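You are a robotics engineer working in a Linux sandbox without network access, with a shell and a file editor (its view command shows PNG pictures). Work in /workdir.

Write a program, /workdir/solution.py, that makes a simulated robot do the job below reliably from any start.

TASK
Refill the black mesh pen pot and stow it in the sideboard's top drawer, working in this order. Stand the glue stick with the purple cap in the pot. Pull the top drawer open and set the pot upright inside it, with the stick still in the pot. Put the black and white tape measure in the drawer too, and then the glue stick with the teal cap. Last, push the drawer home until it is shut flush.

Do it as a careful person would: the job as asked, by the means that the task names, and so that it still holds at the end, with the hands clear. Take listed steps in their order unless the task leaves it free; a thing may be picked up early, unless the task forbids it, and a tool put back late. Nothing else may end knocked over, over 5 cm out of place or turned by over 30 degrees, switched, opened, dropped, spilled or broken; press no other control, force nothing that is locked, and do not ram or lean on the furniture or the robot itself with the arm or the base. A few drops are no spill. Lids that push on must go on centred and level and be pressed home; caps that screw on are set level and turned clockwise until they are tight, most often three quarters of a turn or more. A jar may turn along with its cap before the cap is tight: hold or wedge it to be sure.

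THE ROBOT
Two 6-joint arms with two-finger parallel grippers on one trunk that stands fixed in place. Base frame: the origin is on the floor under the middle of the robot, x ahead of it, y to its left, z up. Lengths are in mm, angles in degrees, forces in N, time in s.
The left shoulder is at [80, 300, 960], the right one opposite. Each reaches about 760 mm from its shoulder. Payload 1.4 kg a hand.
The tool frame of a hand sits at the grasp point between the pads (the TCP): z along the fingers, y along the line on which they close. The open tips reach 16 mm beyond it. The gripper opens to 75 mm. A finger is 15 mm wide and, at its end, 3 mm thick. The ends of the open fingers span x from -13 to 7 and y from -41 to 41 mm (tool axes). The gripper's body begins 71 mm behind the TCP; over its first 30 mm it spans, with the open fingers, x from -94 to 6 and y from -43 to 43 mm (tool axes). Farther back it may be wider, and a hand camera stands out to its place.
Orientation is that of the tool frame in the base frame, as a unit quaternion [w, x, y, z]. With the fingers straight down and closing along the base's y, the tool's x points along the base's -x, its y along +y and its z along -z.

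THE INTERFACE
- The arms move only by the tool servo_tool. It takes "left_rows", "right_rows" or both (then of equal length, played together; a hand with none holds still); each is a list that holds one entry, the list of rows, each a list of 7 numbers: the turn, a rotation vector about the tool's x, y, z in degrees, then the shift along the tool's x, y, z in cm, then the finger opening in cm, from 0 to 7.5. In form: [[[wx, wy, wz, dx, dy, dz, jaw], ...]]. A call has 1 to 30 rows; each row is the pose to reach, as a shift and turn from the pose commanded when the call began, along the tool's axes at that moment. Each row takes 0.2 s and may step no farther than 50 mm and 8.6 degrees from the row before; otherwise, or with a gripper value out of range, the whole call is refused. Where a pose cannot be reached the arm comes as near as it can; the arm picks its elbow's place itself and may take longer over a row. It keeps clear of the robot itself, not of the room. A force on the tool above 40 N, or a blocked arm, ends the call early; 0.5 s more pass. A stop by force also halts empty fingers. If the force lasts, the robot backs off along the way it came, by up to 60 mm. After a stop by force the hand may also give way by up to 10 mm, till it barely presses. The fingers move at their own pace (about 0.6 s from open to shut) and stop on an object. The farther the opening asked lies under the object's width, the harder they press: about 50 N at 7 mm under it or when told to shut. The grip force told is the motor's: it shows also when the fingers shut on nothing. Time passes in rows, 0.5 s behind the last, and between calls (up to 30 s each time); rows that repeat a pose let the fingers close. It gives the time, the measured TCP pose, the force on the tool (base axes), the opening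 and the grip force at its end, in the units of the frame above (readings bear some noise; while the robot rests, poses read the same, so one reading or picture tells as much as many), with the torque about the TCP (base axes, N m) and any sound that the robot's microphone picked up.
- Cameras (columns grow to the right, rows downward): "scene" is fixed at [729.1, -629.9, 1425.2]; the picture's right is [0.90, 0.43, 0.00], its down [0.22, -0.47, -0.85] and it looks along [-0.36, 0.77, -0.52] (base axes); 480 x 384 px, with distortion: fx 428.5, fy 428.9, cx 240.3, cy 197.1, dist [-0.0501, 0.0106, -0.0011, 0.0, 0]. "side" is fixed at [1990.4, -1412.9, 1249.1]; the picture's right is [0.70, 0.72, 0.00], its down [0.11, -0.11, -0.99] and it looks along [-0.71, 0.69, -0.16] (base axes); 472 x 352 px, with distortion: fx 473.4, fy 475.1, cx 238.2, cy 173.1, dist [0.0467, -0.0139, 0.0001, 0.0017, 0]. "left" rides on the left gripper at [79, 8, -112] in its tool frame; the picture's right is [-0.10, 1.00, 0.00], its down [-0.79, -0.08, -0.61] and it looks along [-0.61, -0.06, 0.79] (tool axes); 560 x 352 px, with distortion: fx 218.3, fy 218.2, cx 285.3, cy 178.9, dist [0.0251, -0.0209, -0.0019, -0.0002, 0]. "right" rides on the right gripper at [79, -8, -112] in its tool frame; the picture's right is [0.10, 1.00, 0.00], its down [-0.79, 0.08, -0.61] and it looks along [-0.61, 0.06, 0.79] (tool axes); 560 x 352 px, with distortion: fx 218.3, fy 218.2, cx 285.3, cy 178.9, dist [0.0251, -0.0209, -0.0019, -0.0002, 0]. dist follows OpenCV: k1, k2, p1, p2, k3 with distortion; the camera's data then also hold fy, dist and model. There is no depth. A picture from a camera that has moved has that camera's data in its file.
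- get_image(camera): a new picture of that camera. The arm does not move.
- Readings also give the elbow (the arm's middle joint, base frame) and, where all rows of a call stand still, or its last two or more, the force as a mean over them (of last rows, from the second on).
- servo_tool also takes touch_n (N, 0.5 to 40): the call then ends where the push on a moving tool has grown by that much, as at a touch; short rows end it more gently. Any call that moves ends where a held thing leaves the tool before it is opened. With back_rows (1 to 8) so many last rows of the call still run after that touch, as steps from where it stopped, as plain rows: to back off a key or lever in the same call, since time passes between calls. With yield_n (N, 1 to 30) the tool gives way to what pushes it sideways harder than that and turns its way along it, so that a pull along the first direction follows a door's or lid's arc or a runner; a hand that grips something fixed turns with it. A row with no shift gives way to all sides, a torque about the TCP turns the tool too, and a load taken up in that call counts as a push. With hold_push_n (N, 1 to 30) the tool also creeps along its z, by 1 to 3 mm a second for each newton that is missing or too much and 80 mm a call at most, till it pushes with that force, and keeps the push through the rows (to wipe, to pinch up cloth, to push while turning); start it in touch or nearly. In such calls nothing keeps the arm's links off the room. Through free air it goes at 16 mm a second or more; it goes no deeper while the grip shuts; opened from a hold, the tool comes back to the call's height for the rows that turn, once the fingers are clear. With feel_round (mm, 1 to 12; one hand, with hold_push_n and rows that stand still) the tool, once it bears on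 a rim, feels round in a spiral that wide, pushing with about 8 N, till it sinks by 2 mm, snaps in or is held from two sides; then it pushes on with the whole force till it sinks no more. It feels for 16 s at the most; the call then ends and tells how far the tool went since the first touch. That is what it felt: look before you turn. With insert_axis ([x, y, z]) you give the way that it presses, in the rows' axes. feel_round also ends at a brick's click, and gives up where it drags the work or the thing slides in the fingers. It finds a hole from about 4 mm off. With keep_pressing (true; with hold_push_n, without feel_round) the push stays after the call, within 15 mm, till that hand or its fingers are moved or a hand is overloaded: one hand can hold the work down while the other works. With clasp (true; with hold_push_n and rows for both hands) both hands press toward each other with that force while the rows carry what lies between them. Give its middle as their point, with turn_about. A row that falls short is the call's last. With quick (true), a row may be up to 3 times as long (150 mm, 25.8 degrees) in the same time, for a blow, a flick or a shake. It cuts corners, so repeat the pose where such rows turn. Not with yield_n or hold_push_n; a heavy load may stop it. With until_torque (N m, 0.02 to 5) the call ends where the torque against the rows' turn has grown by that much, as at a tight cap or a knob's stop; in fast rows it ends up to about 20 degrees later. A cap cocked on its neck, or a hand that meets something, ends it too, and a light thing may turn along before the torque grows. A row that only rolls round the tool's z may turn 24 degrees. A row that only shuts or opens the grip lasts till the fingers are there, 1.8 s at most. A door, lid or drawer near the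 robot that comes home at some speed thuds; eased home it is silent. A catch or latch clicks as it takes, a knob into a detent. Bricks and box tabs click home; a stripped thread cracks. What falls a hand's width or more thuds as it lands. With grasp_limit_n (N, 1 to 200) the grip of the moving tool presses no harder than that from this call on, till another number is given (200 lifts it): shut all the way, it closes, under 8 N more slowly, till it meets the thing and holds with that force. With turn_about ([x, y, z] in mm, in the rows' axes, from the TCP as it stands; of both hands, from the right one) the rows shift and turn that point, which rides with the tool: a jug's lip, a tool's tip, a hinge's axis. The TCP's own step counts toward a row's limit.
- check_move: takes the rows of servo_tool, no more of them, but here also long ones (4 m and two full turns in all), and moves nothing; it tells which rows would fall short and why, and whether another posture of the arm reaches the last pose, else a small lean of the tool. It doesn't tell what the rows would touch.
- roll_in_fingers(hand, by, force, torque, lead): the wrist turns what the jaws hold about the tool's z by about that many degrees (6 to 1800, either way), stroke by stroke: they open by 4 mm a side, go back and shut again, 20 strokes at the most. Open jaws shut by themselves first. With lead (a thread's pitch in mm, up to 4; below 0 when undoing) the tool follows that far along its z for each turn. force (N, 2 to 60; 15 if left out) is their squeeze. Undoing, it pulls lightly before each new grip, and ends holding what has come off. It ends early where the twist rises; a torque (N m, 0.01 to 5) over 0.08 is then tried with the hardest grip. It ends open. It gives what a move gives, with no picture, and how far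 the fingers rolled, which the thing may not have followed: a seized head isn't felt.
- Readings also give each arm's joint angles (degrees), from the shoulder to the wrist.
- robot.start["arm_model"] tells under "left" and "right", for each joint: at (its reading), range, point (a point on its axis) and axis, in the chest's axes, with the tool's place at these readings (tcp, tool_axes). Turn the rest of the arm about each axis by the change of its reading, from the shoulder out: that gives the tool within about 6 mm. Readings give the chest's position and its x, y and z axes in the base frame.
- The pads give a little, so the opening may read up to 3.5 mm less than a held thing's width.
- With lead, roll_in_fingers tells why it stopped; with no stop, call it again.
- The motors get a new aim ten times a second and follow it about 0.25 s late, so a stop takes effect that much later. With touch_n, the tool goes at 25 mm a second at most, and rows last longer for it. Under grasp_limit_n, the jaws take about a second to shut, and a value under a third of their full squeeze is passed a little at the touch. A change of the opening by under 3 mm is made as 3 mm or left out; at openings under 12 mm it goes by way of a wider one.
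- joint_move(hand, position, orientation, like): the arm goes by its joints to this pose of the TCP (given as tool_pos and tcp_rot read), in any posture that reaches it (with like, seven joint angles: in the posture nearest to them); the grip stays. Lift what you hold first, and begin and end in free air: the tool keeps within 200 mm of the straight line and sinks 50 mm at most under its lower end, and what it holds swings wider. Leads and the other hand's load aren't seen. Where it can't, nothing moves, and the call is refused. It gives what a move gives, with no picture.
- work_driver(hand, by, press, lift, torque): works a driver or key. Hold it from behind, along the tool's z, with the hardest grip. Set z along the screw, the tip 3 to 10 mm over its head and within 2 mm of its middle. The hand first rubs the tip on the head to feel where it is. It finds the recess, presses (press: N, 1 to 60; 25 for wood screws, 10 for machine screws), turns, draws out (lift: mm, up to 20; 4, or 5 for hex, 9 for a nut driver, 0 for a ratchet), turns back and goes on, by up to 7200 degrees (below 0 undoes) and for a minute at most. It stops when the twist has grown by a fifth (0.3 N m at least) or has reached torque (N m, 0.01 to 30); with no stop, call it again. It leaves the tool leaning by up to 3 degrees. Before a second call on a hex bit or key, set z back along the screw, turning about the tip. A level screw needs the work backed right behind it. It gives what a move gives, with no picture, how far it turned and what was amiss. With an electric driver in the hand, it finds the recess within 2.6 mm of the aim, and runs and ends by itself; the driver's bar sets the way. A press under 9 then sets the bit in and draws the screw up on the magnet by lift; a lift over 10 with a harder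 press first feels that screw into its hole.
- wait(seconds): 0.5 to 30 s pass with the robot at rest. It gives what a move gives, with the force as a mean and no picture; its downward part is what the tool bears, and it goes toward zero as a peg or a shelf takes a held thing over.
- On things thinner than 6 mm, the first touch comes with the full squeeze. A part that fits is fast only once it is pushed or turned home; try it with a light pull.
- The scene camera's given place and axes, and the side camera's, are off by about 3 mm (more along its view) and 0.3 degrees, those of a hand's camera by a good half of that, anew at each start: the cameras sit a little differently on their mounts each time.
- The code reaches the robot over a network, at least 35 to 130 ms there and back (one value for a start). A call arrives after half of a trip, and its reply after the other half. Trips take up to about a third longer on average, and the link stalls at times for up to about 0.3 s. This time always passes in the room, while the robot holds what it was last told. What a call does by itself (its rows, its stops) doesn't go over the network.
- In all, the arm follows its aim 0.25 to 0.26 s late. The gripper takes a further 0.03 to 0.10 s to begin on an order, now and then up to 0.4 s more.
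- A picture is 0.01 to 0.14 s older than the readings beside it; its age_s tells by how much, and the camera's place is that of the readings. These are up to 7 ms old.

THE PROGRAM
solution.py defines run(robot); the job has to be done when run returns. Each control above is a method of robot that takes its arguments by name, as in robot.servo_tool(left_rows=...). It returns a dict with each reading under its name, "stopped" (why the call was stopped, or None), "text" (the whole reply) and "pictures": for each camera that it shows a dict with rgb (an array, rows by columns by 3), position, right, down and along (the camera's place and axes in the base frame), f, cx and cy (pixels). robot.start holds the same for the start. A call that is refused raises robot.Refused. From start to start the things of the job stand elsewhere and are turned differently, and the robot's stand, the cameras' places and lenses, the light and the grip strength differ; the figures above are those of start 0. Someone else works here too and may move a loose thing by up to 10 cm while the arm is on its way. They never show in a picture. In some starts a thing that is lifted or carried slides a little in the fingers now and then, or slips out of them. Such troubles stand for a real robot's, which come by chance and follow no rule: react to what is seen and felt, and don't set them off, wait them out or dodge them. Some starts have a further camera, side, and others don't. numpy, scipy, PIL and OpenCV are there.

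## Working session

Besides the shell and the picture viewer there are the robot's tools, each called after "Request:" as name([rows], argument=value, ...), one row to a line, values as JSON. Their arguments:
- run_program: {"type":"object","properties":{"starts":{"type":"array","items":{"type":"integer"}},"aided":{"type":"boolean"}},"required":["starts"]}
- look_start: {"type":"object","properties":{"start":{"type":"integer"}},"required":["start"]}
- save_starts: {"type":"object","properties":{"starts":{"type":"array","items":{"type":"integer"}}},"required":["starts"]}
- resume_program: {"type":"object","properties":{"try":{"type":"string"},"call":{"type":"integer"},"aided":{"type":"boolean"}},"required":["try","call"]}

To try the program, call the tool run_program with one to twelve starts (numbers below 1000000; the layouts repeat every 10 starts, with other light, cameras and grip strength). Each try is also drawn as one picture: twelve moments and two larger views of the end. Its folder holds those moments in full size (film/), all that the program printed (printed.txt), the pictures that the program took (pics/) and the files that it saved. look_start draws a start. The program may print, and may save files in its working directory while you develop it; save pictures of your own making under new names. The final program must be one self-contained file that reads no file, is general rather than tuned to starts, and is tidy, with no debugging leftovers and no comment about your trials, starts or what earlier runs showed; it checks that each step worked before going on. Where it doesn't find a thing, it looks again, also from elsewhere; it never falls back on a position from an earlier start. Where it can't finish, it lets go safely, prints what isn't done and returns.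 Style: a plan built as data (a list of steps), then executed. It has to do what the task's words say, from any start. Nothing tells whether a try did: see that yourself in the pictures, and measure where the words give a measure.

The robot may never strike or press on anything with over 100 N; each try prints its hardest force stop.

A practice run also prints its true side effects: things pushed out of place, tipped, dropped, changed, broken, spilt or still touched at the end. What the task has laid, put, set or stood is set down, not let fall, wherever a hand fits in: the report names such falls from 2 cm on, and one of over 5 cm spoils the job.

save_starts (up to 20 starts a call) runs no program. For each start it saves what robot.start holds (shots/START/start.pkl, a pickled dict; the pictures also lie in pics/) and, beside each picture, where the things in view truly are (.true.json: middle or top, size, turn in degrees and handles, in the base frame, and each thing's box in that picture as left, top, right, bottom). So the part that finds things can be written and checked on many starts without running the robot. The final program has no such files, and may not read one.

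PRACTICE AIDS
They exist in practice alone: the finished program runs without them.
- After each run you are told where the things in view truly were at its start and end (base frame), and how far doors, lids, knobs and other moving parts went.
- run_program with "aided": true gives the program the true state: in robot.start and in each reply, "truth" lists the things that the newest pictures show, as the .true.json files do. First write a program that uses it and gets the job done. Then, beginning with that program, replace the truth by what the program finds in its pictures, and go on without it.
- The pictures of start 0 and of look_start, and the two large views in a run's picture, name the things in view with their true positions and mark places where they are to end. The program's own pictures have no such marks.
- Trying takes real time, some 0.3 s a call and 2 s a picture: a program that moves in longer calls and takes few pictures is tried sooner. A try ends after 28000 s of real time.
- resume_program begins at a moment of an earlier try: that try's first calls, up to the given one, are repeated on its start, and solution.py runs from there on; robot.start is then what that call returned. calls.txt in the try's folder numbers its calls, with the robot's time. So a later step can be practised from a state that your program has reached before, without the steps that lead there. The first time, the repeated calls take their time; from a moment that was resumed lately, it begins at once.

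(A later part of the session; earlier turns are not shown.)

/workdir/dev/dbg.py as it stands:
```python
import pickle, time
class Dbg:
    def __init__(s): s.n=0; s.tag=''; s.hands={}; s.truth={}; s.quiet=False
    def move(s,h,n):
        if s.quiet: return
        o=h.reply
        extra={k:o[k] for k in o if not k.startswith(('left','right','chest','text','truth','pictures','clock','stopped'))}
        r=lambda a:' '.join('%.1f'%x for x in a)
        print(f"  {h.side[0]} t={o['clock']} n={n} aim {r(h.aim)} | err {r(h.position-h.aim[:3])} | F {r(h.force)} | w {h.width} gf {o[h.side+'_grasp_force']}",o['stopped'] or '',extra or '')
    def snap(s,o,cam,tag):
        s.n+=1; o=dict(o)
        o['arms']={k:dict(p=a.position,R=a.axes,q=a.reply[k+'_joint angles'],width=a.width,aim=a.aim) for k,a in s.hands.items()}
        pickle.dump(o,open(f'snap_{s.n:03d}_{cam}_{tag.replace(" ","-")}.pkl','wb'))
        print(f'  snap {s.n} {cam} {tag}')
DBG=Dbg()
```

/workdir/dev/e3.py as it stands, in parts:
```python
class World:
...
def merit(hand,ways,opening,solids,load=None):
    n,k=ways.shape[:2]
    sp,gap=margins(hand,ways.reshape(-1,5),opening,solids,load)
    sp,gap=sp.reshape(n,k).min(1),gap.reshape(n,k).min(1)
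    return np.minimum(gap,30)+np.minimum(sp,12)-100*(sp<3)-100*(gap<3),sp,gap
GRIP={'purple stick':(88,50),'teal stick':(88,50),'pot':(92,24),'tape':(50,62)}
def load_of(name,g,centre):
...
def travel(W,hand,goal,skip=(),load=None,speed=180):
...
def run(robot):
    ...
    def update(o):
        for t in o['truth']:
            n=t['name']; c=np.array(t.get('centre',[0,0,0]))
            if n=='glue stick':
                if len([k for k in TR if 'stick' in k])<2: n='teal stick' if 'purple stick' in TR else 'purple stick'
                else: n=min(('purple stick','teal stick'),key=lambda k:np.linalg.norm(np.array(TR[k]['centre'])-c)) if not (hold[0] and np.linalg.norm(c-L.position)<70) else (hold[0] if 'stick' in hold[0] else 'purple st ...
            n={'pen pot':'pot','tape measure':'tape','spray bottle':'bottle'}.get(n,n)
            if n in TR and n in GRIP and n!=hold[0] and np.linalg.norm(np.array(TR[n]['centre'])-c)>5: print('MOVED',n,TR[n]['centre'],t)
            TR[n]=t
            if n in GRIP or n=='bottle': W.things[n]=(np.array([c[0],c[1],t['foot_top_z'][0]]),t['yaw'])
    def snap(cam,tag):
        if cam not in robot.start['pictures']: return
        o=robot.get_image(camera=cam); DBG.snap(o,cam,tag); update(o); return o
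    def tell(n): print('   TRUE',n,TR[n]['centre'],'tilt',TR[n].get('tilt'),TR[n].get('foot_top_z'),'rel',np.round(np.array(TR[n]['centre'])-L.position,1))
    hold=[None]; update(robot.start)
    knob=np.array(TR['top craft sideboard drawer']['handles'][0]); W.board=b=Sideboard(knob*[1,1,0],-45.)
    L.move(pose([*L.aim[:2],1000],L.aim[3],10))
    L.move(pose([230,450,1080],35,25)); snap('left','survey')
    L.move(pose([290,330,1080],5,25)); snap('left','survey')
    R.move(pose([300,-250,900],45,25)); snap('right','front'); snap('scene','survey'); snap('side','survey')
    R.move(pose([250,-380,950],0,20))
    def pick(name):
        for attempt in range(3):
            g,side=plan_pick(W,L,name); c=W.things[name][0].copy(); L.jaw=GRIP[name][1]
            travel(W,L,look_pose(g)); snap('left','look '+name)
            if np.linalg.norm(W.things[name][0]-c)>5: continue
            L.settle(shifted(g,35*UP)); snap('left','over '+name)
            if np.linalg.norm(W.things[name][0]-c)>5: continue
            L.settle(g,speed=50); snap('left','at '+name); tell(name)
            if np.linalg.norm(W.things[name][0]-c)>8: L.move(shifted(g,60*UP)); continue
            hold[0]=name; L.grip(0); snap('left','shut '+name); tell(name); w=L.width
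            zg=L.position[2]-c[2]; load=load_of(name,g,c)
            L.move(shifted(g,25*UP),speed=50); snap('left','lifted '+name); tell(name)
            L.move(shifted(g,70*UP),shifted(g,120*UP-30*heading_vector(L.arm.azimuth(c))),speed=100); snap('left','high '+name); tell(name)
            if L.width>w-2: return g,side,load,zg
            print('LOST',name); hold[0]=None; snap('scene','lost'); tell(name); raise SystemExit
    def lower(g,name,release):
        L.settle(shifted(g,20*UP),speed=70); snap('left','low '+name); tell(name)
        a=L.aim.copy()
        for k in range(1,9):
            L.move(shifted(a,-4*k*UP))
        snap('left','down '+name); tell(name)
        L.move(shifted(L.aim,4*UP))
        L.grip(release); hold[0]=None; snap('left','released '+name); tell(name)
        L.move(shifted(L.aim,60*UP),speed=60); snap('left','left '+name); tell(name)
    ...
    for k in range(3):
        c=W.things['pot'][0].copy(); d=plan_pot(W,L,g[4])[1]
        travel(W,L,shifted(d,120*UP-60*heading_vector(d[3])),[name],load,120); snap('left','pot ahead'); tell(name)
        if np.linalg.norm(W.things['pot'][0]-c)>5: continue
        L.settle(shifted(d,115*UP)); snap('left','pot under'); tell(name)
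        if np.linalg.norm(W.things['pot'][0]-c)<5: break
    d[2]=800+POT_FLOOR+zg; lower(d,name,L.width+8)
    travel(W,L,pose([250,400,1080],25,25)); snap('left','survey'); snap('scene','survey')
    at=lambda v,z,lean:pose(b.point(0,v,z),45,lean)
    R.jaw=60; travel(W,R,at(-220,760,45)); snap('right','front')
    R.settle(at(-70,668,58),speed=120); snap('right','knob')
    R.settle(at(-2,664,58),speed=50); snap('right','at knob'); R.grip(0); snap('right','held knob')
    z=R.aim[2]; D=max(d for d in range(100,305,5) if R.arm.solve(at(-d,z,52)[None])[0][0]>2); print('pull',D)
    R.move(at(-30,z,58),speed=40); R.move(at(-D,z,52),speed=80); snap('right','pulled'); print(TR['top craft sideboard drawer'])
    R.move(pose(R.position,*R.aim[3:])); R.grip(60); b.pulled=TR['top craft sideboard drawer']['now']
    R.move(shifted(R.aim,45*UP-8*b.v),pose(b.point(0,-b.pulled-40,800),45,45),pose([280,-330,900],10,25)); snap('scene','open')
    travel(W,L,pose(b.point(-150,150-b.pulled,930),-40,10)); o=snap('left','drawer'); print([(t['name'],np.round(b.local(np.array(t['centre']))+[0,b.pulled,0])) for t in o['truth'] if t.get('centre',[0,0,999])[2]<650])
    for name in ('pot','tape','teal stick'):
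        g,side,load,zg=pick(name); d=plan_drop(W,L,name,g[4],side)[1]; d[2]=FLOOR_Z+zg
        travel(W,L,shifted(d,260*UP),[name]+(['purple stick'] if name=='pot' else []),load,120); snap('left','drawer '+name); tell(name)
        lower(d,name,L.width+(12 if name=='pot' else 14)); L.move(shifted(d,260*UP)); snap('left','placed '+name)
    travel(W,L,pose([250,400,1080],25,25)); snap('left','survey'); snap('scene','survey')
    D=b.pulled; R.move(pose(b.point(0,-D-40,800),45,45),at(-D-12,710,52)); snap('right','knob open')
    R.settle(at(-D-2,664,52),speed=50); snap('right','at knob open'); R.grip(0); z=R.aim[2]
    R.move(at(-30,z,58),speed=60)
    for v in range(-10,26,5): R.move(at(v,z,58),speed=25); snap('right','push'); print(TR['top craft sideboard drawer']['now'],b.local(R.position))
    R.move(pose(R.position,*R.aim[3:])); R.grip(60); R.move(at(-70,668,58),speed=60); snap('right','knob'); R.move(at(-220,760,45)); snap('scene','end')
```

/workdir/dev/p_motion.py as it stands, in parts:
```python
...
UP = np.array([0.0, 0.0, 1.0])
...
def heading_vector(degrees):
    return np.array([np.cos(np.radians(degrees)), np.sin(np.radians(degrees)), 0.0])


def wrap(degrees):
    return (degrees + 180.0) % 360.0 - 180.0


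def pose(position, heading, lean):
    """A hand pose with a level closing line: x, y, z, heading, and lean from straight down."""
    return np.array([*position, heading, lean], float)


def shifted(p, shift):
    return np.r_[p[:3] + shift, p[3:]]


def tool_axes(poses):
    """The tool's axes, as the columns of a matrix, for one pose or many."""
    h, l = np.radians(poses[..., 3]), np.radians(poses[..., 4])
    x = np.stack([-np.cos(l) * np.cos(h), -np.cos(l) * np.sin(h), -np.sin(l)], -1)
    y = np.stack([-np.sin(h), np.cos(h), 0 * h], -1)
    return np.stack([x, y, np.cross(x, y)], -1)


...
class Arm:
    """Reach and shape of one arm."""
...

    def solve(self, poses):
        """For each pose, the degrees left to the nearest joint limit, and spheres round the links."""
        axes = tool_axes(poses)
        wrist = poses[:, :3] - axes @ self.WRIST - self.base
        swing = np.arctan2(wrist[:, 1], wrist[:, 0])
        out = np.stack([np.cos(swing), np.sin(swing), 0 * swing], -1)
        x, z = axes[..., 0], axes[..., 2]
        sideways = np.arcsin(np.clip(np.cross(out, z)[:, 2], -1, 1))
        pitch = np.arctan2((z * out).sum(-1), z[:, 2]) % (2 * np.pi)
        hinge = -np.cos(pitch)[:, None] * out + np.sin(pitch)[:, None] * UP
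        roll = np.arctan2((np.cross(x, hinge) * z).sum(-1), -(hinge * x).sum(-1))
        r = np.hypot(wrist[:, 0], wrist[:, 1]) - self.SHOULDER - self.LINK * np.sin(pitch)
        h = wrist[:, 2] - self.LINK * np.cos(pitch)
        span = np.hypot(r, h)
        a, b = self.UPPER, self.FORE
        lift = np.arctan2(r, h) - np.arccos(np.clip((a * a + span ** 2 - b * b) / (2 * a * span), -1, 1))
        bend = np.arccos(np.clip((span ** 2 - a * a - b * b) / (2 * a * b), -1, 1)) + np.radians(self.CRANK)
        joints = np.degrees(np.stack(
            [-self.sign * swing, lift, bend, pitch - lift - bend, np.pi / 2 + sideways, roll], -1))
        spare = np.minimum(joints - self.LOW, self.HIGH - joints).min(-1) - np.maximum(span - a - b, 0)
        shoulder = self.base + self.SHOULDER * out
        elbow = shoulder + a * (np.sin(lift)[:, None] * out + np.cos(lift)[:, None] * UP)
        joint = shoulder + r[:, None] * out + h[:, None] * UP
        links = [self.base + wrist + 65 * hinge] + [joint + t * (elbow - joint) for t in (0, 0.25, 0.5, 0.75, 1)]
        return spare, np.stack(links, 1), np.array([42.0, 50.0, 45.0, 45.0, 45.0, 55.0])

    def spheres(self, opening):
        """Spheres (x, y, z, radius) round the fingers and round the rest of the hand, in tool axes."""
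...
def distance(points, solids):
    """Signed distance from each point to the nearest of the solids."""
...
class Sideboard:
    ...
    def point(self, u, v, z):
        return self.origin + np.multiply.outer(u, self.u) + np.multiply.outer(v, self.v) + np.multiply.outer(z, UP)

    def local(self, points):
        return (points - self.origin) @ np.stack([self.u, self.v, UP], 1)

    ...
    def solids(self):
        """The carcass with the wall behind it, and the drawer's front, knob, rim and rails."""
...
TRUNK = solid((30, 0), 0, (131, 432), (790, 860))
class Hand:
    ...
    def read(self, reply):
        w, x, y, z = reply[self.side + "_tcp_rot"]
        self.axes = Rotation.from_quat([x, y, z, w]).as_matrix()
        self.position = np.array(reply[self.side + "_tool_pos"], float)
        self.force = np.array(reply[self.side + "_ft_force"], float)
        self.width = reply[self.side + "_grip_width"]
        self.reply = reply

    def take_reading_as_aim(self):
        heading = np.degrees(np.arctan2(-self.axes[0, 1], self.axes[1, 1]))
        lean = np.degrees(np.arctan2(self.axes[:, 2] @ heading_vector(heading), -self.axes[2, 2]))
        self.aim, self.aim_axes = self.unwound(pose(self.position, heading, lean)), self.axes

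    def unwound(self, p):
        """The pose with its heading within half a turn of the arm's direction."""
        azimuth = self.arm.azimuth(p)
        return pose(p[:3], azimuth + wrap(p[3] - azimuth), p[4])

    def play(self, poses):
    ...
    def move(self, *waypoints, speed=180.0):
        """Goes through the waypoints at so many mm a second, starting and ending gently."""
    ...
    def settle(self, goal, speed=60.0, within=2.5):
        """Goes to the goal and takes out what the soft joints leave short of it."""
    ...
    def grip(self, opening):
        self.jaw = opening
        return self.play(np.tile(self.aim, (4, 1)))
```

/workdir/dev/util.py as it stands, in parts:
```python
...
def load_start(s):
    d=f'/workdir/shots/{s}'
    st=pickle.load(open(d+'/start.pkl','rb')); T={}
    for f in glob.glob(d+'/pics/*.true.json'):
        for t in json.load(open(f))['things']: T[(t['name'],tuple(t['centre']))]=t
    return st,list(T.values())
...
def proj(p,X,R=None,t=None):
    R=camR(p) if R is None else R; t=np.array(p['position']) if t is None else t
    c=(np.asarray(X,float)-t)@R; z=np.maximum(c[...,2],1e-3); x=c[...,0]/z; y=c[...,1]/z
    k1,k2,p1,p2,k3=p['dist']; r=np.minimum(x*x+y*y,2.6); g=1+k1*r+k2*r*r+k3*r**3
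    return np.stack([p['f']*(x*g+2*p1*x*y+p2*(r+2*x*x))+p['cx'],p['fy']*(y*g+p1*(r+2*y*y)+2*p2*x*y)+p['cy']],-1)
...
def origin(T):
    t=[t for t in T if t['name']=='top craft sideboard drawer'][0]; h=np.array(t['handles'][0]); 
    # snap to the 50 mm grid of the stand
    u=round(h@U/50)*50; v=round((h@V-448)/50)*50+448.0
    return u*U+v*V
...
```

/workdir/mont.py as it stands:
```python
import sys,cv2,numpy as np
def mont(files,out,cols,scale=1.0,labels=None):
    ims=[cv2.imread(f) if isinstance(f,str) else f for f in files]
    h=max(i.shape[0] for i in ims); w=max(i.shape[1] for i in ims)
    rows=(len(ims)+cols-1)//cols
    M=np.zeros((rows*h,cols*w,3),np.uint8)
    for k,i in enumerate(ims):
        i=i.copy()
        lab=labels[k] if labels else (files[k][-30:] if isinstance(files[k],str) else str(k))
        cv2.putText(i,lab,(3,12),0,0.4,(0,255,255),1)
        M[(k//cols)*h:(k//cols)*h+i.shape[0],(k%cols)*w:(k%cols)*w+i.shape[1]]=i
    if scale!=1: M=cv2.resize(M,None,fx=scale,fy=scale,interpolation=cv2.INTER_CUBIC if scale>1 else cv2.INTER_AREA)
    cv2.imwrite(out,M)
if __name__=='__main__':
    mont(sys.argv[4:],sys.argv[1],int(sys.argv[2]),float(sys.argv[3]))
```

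View /workdir/view/a.png

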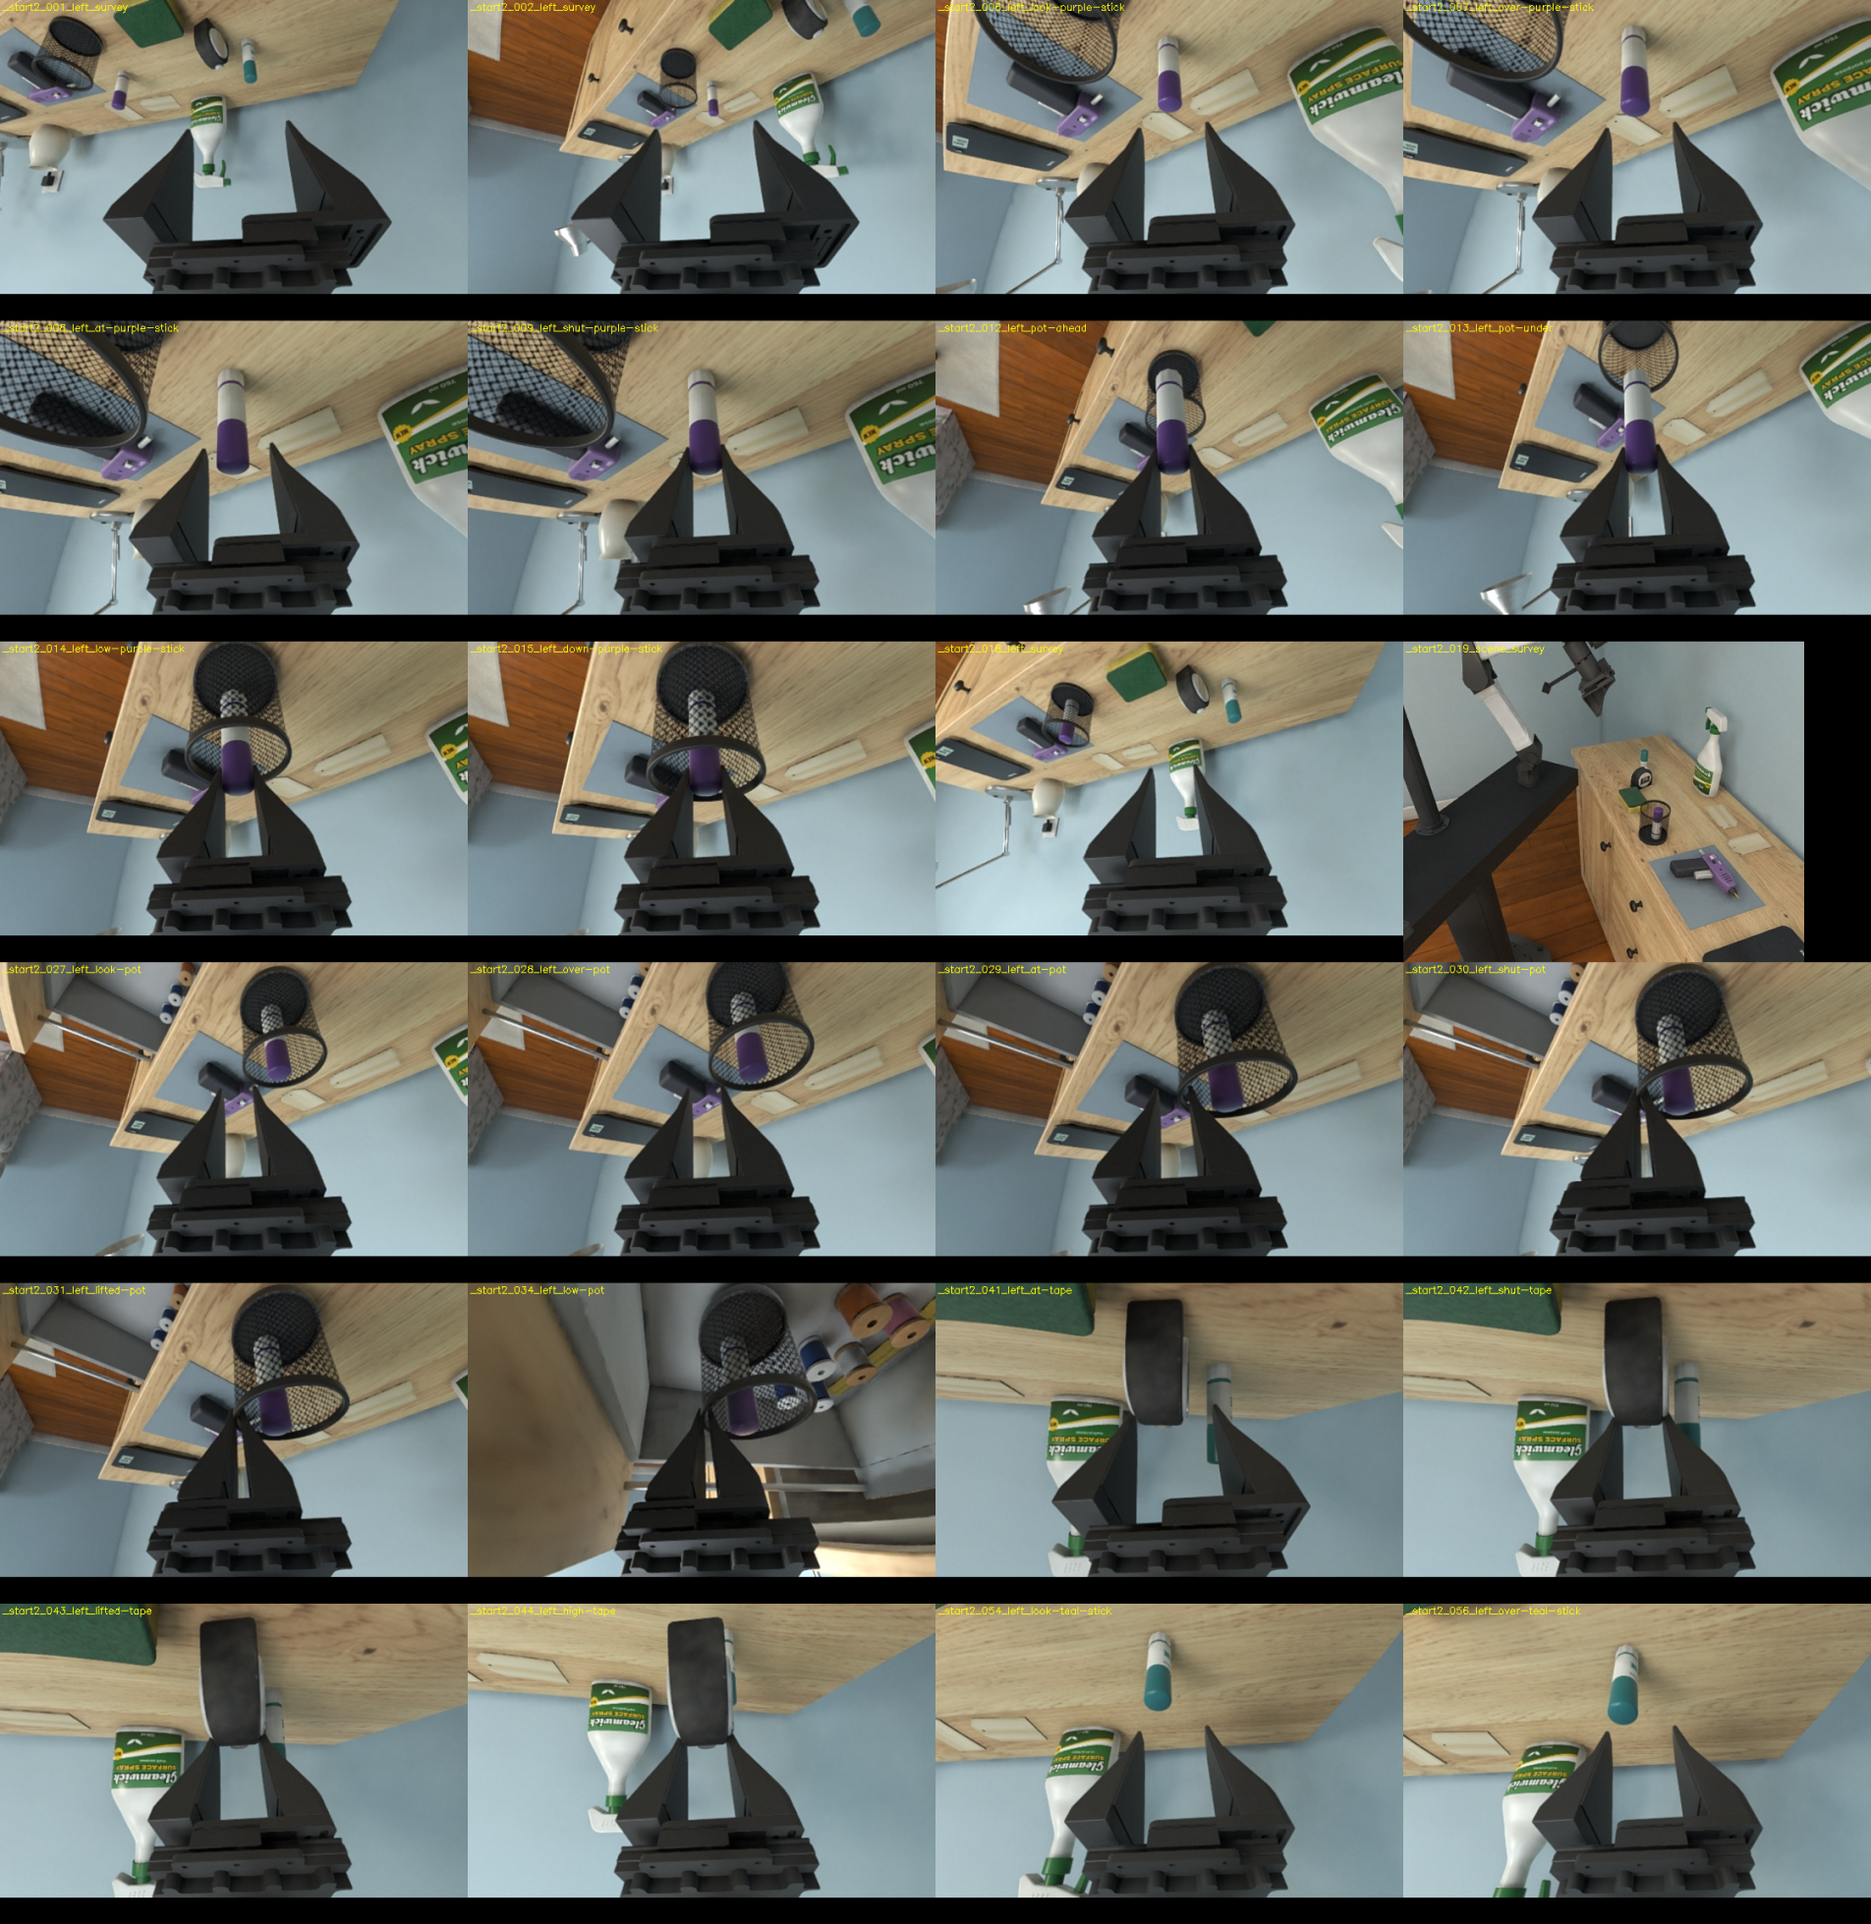

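```bash
cd /workdir/dev; python3 - <<'E'
import re
s=open('p_motion.py').read()
s=s.replace('''def pose(position, heading, lean):
    """A hand pose with a level closing line: x, y, z, heading, and lean from straight down."""
    return np.array([*position, heading, lean], float)''','''def pose(position, heading, lean, bank=0.0):
    """A hand pose: x, y, z, its heading, its lean forward from straight down, and its bank about the heading."""
    return np.array([*position, heading, lean, bank], float)''')
s=s.replace('''    h, l = np.radians(poses[..., 3]), np.radians(poses[..., 4])
    x = np.stack([-np.cos(l) * np.cos(h), -np.cos(l) * np.sin(h), -np.sin(l)], -1)
    y = np.stack([-np.sin(h), np.cos(h), 0 * h], -1)
    return np.stack([x, y, np.cross(x, y)], -1)''','''    return Rotation.from_euler("ZXY", poses[..., [3, 5, 4]] * [1, 1, -1] + [0, 0, 180], degrees=True).as_matrix()''')
s=s.replace('''        heading = np.degrees(np.arctan2(-self.axes[0, 1], self.axes[1, 1]))
        lean = np.degrees(np.arctan2(self.axes[:, 2] @ heading_vector(heading), -self.axes[2, 2]))
        self.aim, self.aim_axes = self.unwound(pose(self.position, heading, lean)), self.axes

    def unwound(self, p):
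        """The pose with its heading within half a turn of the arm's direction."""
        azimuth = self.arm.azimuth(p)
        return pose(p[:3], azimuth + wrap(p[3] - azimuth), p[4])
''','''        heading, bank, pitch = Rotation.from_matrix(self.axes).as_euler("ZXY", degrees=True)
        self.aim = pose(self.position, self.arm.unwound(heading, self.position), wrap(180 - pitch), bank)
        self.aim_axes = self.axes
''')
s=s.replace('''    def solve(self, poses):''','''    def unwound(self, heading, point):
        """The same heading, within half a turn of the arm's direction to the point."""
        return self.azimuth(point) + wrap(heading - self.azimuth(point))

    def solve(self, poses):''')
open('p_motion.py','w').write(s)
E
cat > pull.py <<'E'
exec(open('p_motion.py').read())
print(tool_axes(pose([0,0,0],30,20)).round(2))
A=Arm('right')
for u0,v0 in ((250,448),(300,448),(350,448),(300,498)):
    b=Sideboard(u0*heading_vector(-45)+v0*heading_vector(45),-45.)
    res=[]
    for bank in range(-90,91,15):
      best=(0,)
      for lean in (55,60,65,70):
        for dh in (0,5,10):
            D=np.arange(0,305,5.); P=np.array([pose(b.point(0,-d-2,660),45+dh,lean,bank) for d in D])
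            sp,links,lr=A.solve(P); f,bd=A.spheres(34)
            pts=P[:,None,:3]+np.einsum('nij,kj->nki',tool_axes(P),bd[:,:3])
            g=np.minimum((distance(links,[TRUNK])-lr).min(1),(distance(pts,[TRUNK])-bd[:,3]).min(1))
            front=(distance(pts[0],b.solids())-bd[:,3]).min()
            ok=(sp>4)&(g>12); m=D[-1] if ok.all() else D[np.argmin(ok)]
            if front>14 and m>best[0]: best=(int(m),lean,dh,int(front),int(sp[0]))
      res.append((bank,best))
    print(u0,v0,res)
E
python3 pull.py
```

```text
[[-0.81 -0.5   0.3 ]
 [-0.47  0.87  0.17]
 [-0.34  0.   -0.94]]
250 448 [(-90, (0,)), (-75, (85, 60, 10, 42, 18)), (-60, (105, 55, 10, 34, 27)), (-45, (135, 55, 5, 20, 33)), (-30, (165, 55, 10, 17, 39)), (-15, (185, 60, 10, 21, 40)), (0, (215, 60, 10, 17, 40)), (15, (250, 55, 5, 14, 40)), (30, (250, 60, 10, 19, 35)), (45, (250, 60, 10, 16, 29)), (60, (250, 55, 5, 15, 22)), (75, (175, 55, 5, 15, 9)), (90, (65, 65, 0, 40, 4))]
300 448 [(-90, (45, 60, 10, 41, 8)), (-75, (125, 55, 0, 25, 15)), (-60, (160, 55, 0, 25, 25)), (-45, (175, 55, 0, 16, 33)), (-30, (205, 55, 10, 17, 39)), (-15, (210, 60, 0, 23, 40)), (0, (250, 55, 0, 15, 41)), (15, (295, 55, 5, 14, 39)), (30, (300, 60, 10, 19, 33)), (45, (300, 55, 0, 16, 30)), (60, (300, 55, 0, 25, 22)), (75, (190, 55, 0, 25, 9)), (90, (65, 70, 0, 41, 4))]
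350 448 [(-90, (60, 55, 5, 34, 5)), (-75, (115, 55, 0, 25, 16)), (-60, (160, 55, 0, 25, 26)), (-45, (195, 55, 0, 16, 33)), (-30, (220, 55, 5, 15, 38)), (-15, (225, 60, 10, 21, 39)), (0, (290, 55, 0, 15, 40)), (15, (300, 55, 5, 14, 36)), (30, (300, 60, 0, 23, 33)), (45, (300, 55, 0, 16, 27)), (60, (300, 55, 0, 25, 15)), (75, (145, 65, 0, 41, 9)), (90, (0,))]
300 498 [(-90, (0,)), (-75, (125, 60, 10, 42, 8)), (-60, (205, 55, 5, 30, 13)), (-45, (225, 55, 0, 16, 15)), (-30, (255, 55, 10, 17, 29)), (-15, (260, 60, 0, 23, 30)), (0, (300, 55, 0, 15, 23)), (15, (300, 55, 5, 14, 15)), (30, (300, 60, 5, 21, 14)), (45, (280, 60, 0, 25, 11)), (60, (160, 70, 0, 43, 11)), (75, (0,)), (90, (0,))]
```

```bash
cd /workdir/dev; cat > crops.py <<'E'
from util import *
ims=[];labs=[]
for s in [0,1,2,3,4,5,6,7,8,9,10,12,13,14,15,16,17,18,19]:
    st,T=load_start(s); p=st['pictures']['scene']; o=origin(T)
    c=proj(p,o-280*U+180*V+850*Z).astype(int); im=cv2.copyMakeBorder(p['rgb'][...,::-1],200,200,200,200,0)
    ims.append(cv2.resize(im[c[1]+130:c[1]+270,c[0]+110:c[0]+290],None,fx=2,fy=2,interpolation=cv2.INTER_CUBIC)); labs.append(str(s))
mont(ims,'/workdir/view/a.png',5,labels=labs)
E
python3 crops.py
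```

```text
(no output)
```

View /workdir/view/a.png

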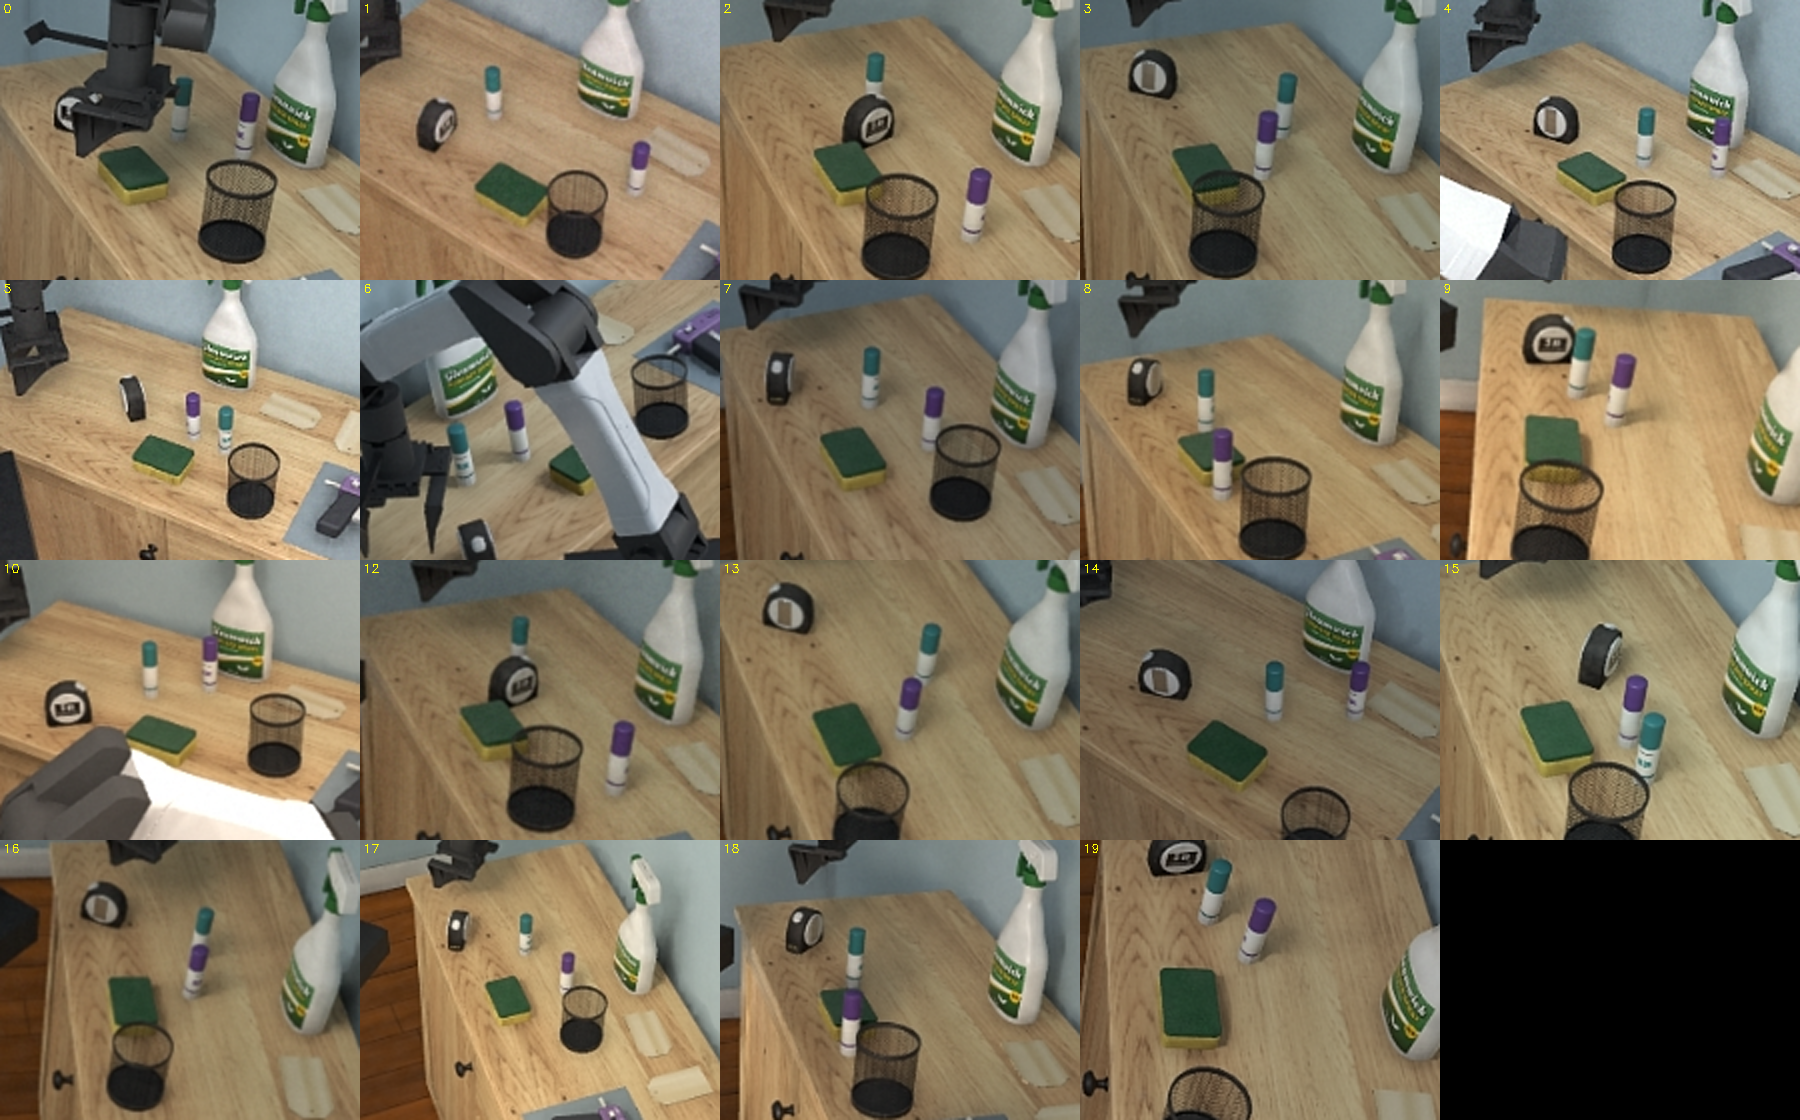

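```bash
cd /workdir/dev; python3 - <<'E'
s=open('e3.py').read()
s=s.replace("ways.reshape(-1,5)","ways.reshape(-1,6)")
s=s.replace("GRIP={'purple stick':(88,50),'teal stick':(88,50),'pot':(92,24),'tape':(50,62)}","GRIP={'purple stick':(86,62),'teal stick':(86,62),'pot':(90,32),'tape':(46,72)}")
s=s.replace("L.move(pose([230,450,1080],35,25)); snap('left','survey')\n    L.move(pose([290,330,1080],5,25)); snap('left','survey')","L.move(pose([300,470,1030],35,8)); snap('left','survey')\n    L.move(pose([400,320,1030],5,12)); snap('left','survey'); L.move(pose([250,400,1080],25,25))")
a=s.index("    at=lambda v,z,lean"); b=s.index("    travel(W,L,pose(b.point(-150")
s=s[:a]+'''    at=lambda v,z=660,u=0,lean=60,bank=35:pose(b.point(u,v,z),50,lean,bank)
    R.jaw=66; travel(W,R,pose(b.point(0,-220,760),45,45)); snap('right','front')
    R.settle(at(-70),speed=120); snap('right','knob')
    R.settle(at(-30),speed=60); snap('right','knob')
    R.settle(at(-3),speed=50); snap('right','at knob'); R.grip(0); snap('right','held knob')
    g0=R.aim.copy(); p0=R.position.copy()
    D=max(d for d in range(100,295,5) if R.arm.solve(at(-d)[None])[0][0]>3 and (distance(R.arm.solve(at(-d)[None])[1],[TRUNK])-R.arm.solve(at(-d)[None])[2]).min()>8); print('pull',D)
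    R.move(shifted(g0,-D*b.v),speed=80); snap('right','pulled'); print(TR['top craft sideboard drawer'],b.local(R.position)-b.local(p0))
    R.move(shifted(R.aim,8*b.v)); R.grip(66); b.pulled=TR['top craft sideboard drawer']['now']; g1=R.aim.copy()
    away=[shifted(g1,50*b.u+25*UP-12*b.v),shifted(g1,170*b.u+100*UP-20*b.v),pose([380,-350,900],10,25)]
    R.move(*away); snap('scene','open')
'''+s[b:]
a=s.index("    D=b.pulled; R.move(")
s=s[:a]+'''    R.move(away[1],away[0]); snap('right','knob open')
    R.settle(g1,speed=50); snap('right','at knob open'); R.grip(0)
    R.move(shifted(g0,-15*b.v),speed=70)
    for v in range(0,20,4):
        R.move(shifted(g0,v*b.v),speed=25); print('push',v,b.local(R.position)-b.local(p0))
        if 'heard' in R.reply: break
    R.move(shifted(R.aim,-8*b.v)); R.grip(66); R.move(at(-70),speed=60); snap('right','knob'); R.move(pose(b.point(0,-220,760),45,45)); snap('scene','end')
'''
s=s.replace("for k in range(1,9):\n            L.move(shifted(a,-4*k*UP))","for k in (14,19,24,29):\n            L.move(shifted(a,-k*UP),speed=40)")
s=s.replace("if n in TR and n in GRIP and n!=hold[0] and","if n in TR and n in GRIP and n!=hold[0] and c[2]>700 and not (hold[0]=='pot' and n=='purple stick') and")
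s=s.replace("print('LOST',name); hold[0]=None; snap('scene','lost'); tell(name); raise SystemExit","print('LOST',name); hold[0]=None; snap('scene','lost'); tell(name); L.jaw=75; L.move(shifted(g,120*UP-80*heading_vector(g[3]))); snap('left','lost'); tell(name); raise Trouble")
open('e3.py','w').write(s)
E
cd ..; cat dev/dbg.py dev/p_motion.py dev/e3.py > solution.py
```

```text
(no output)
```

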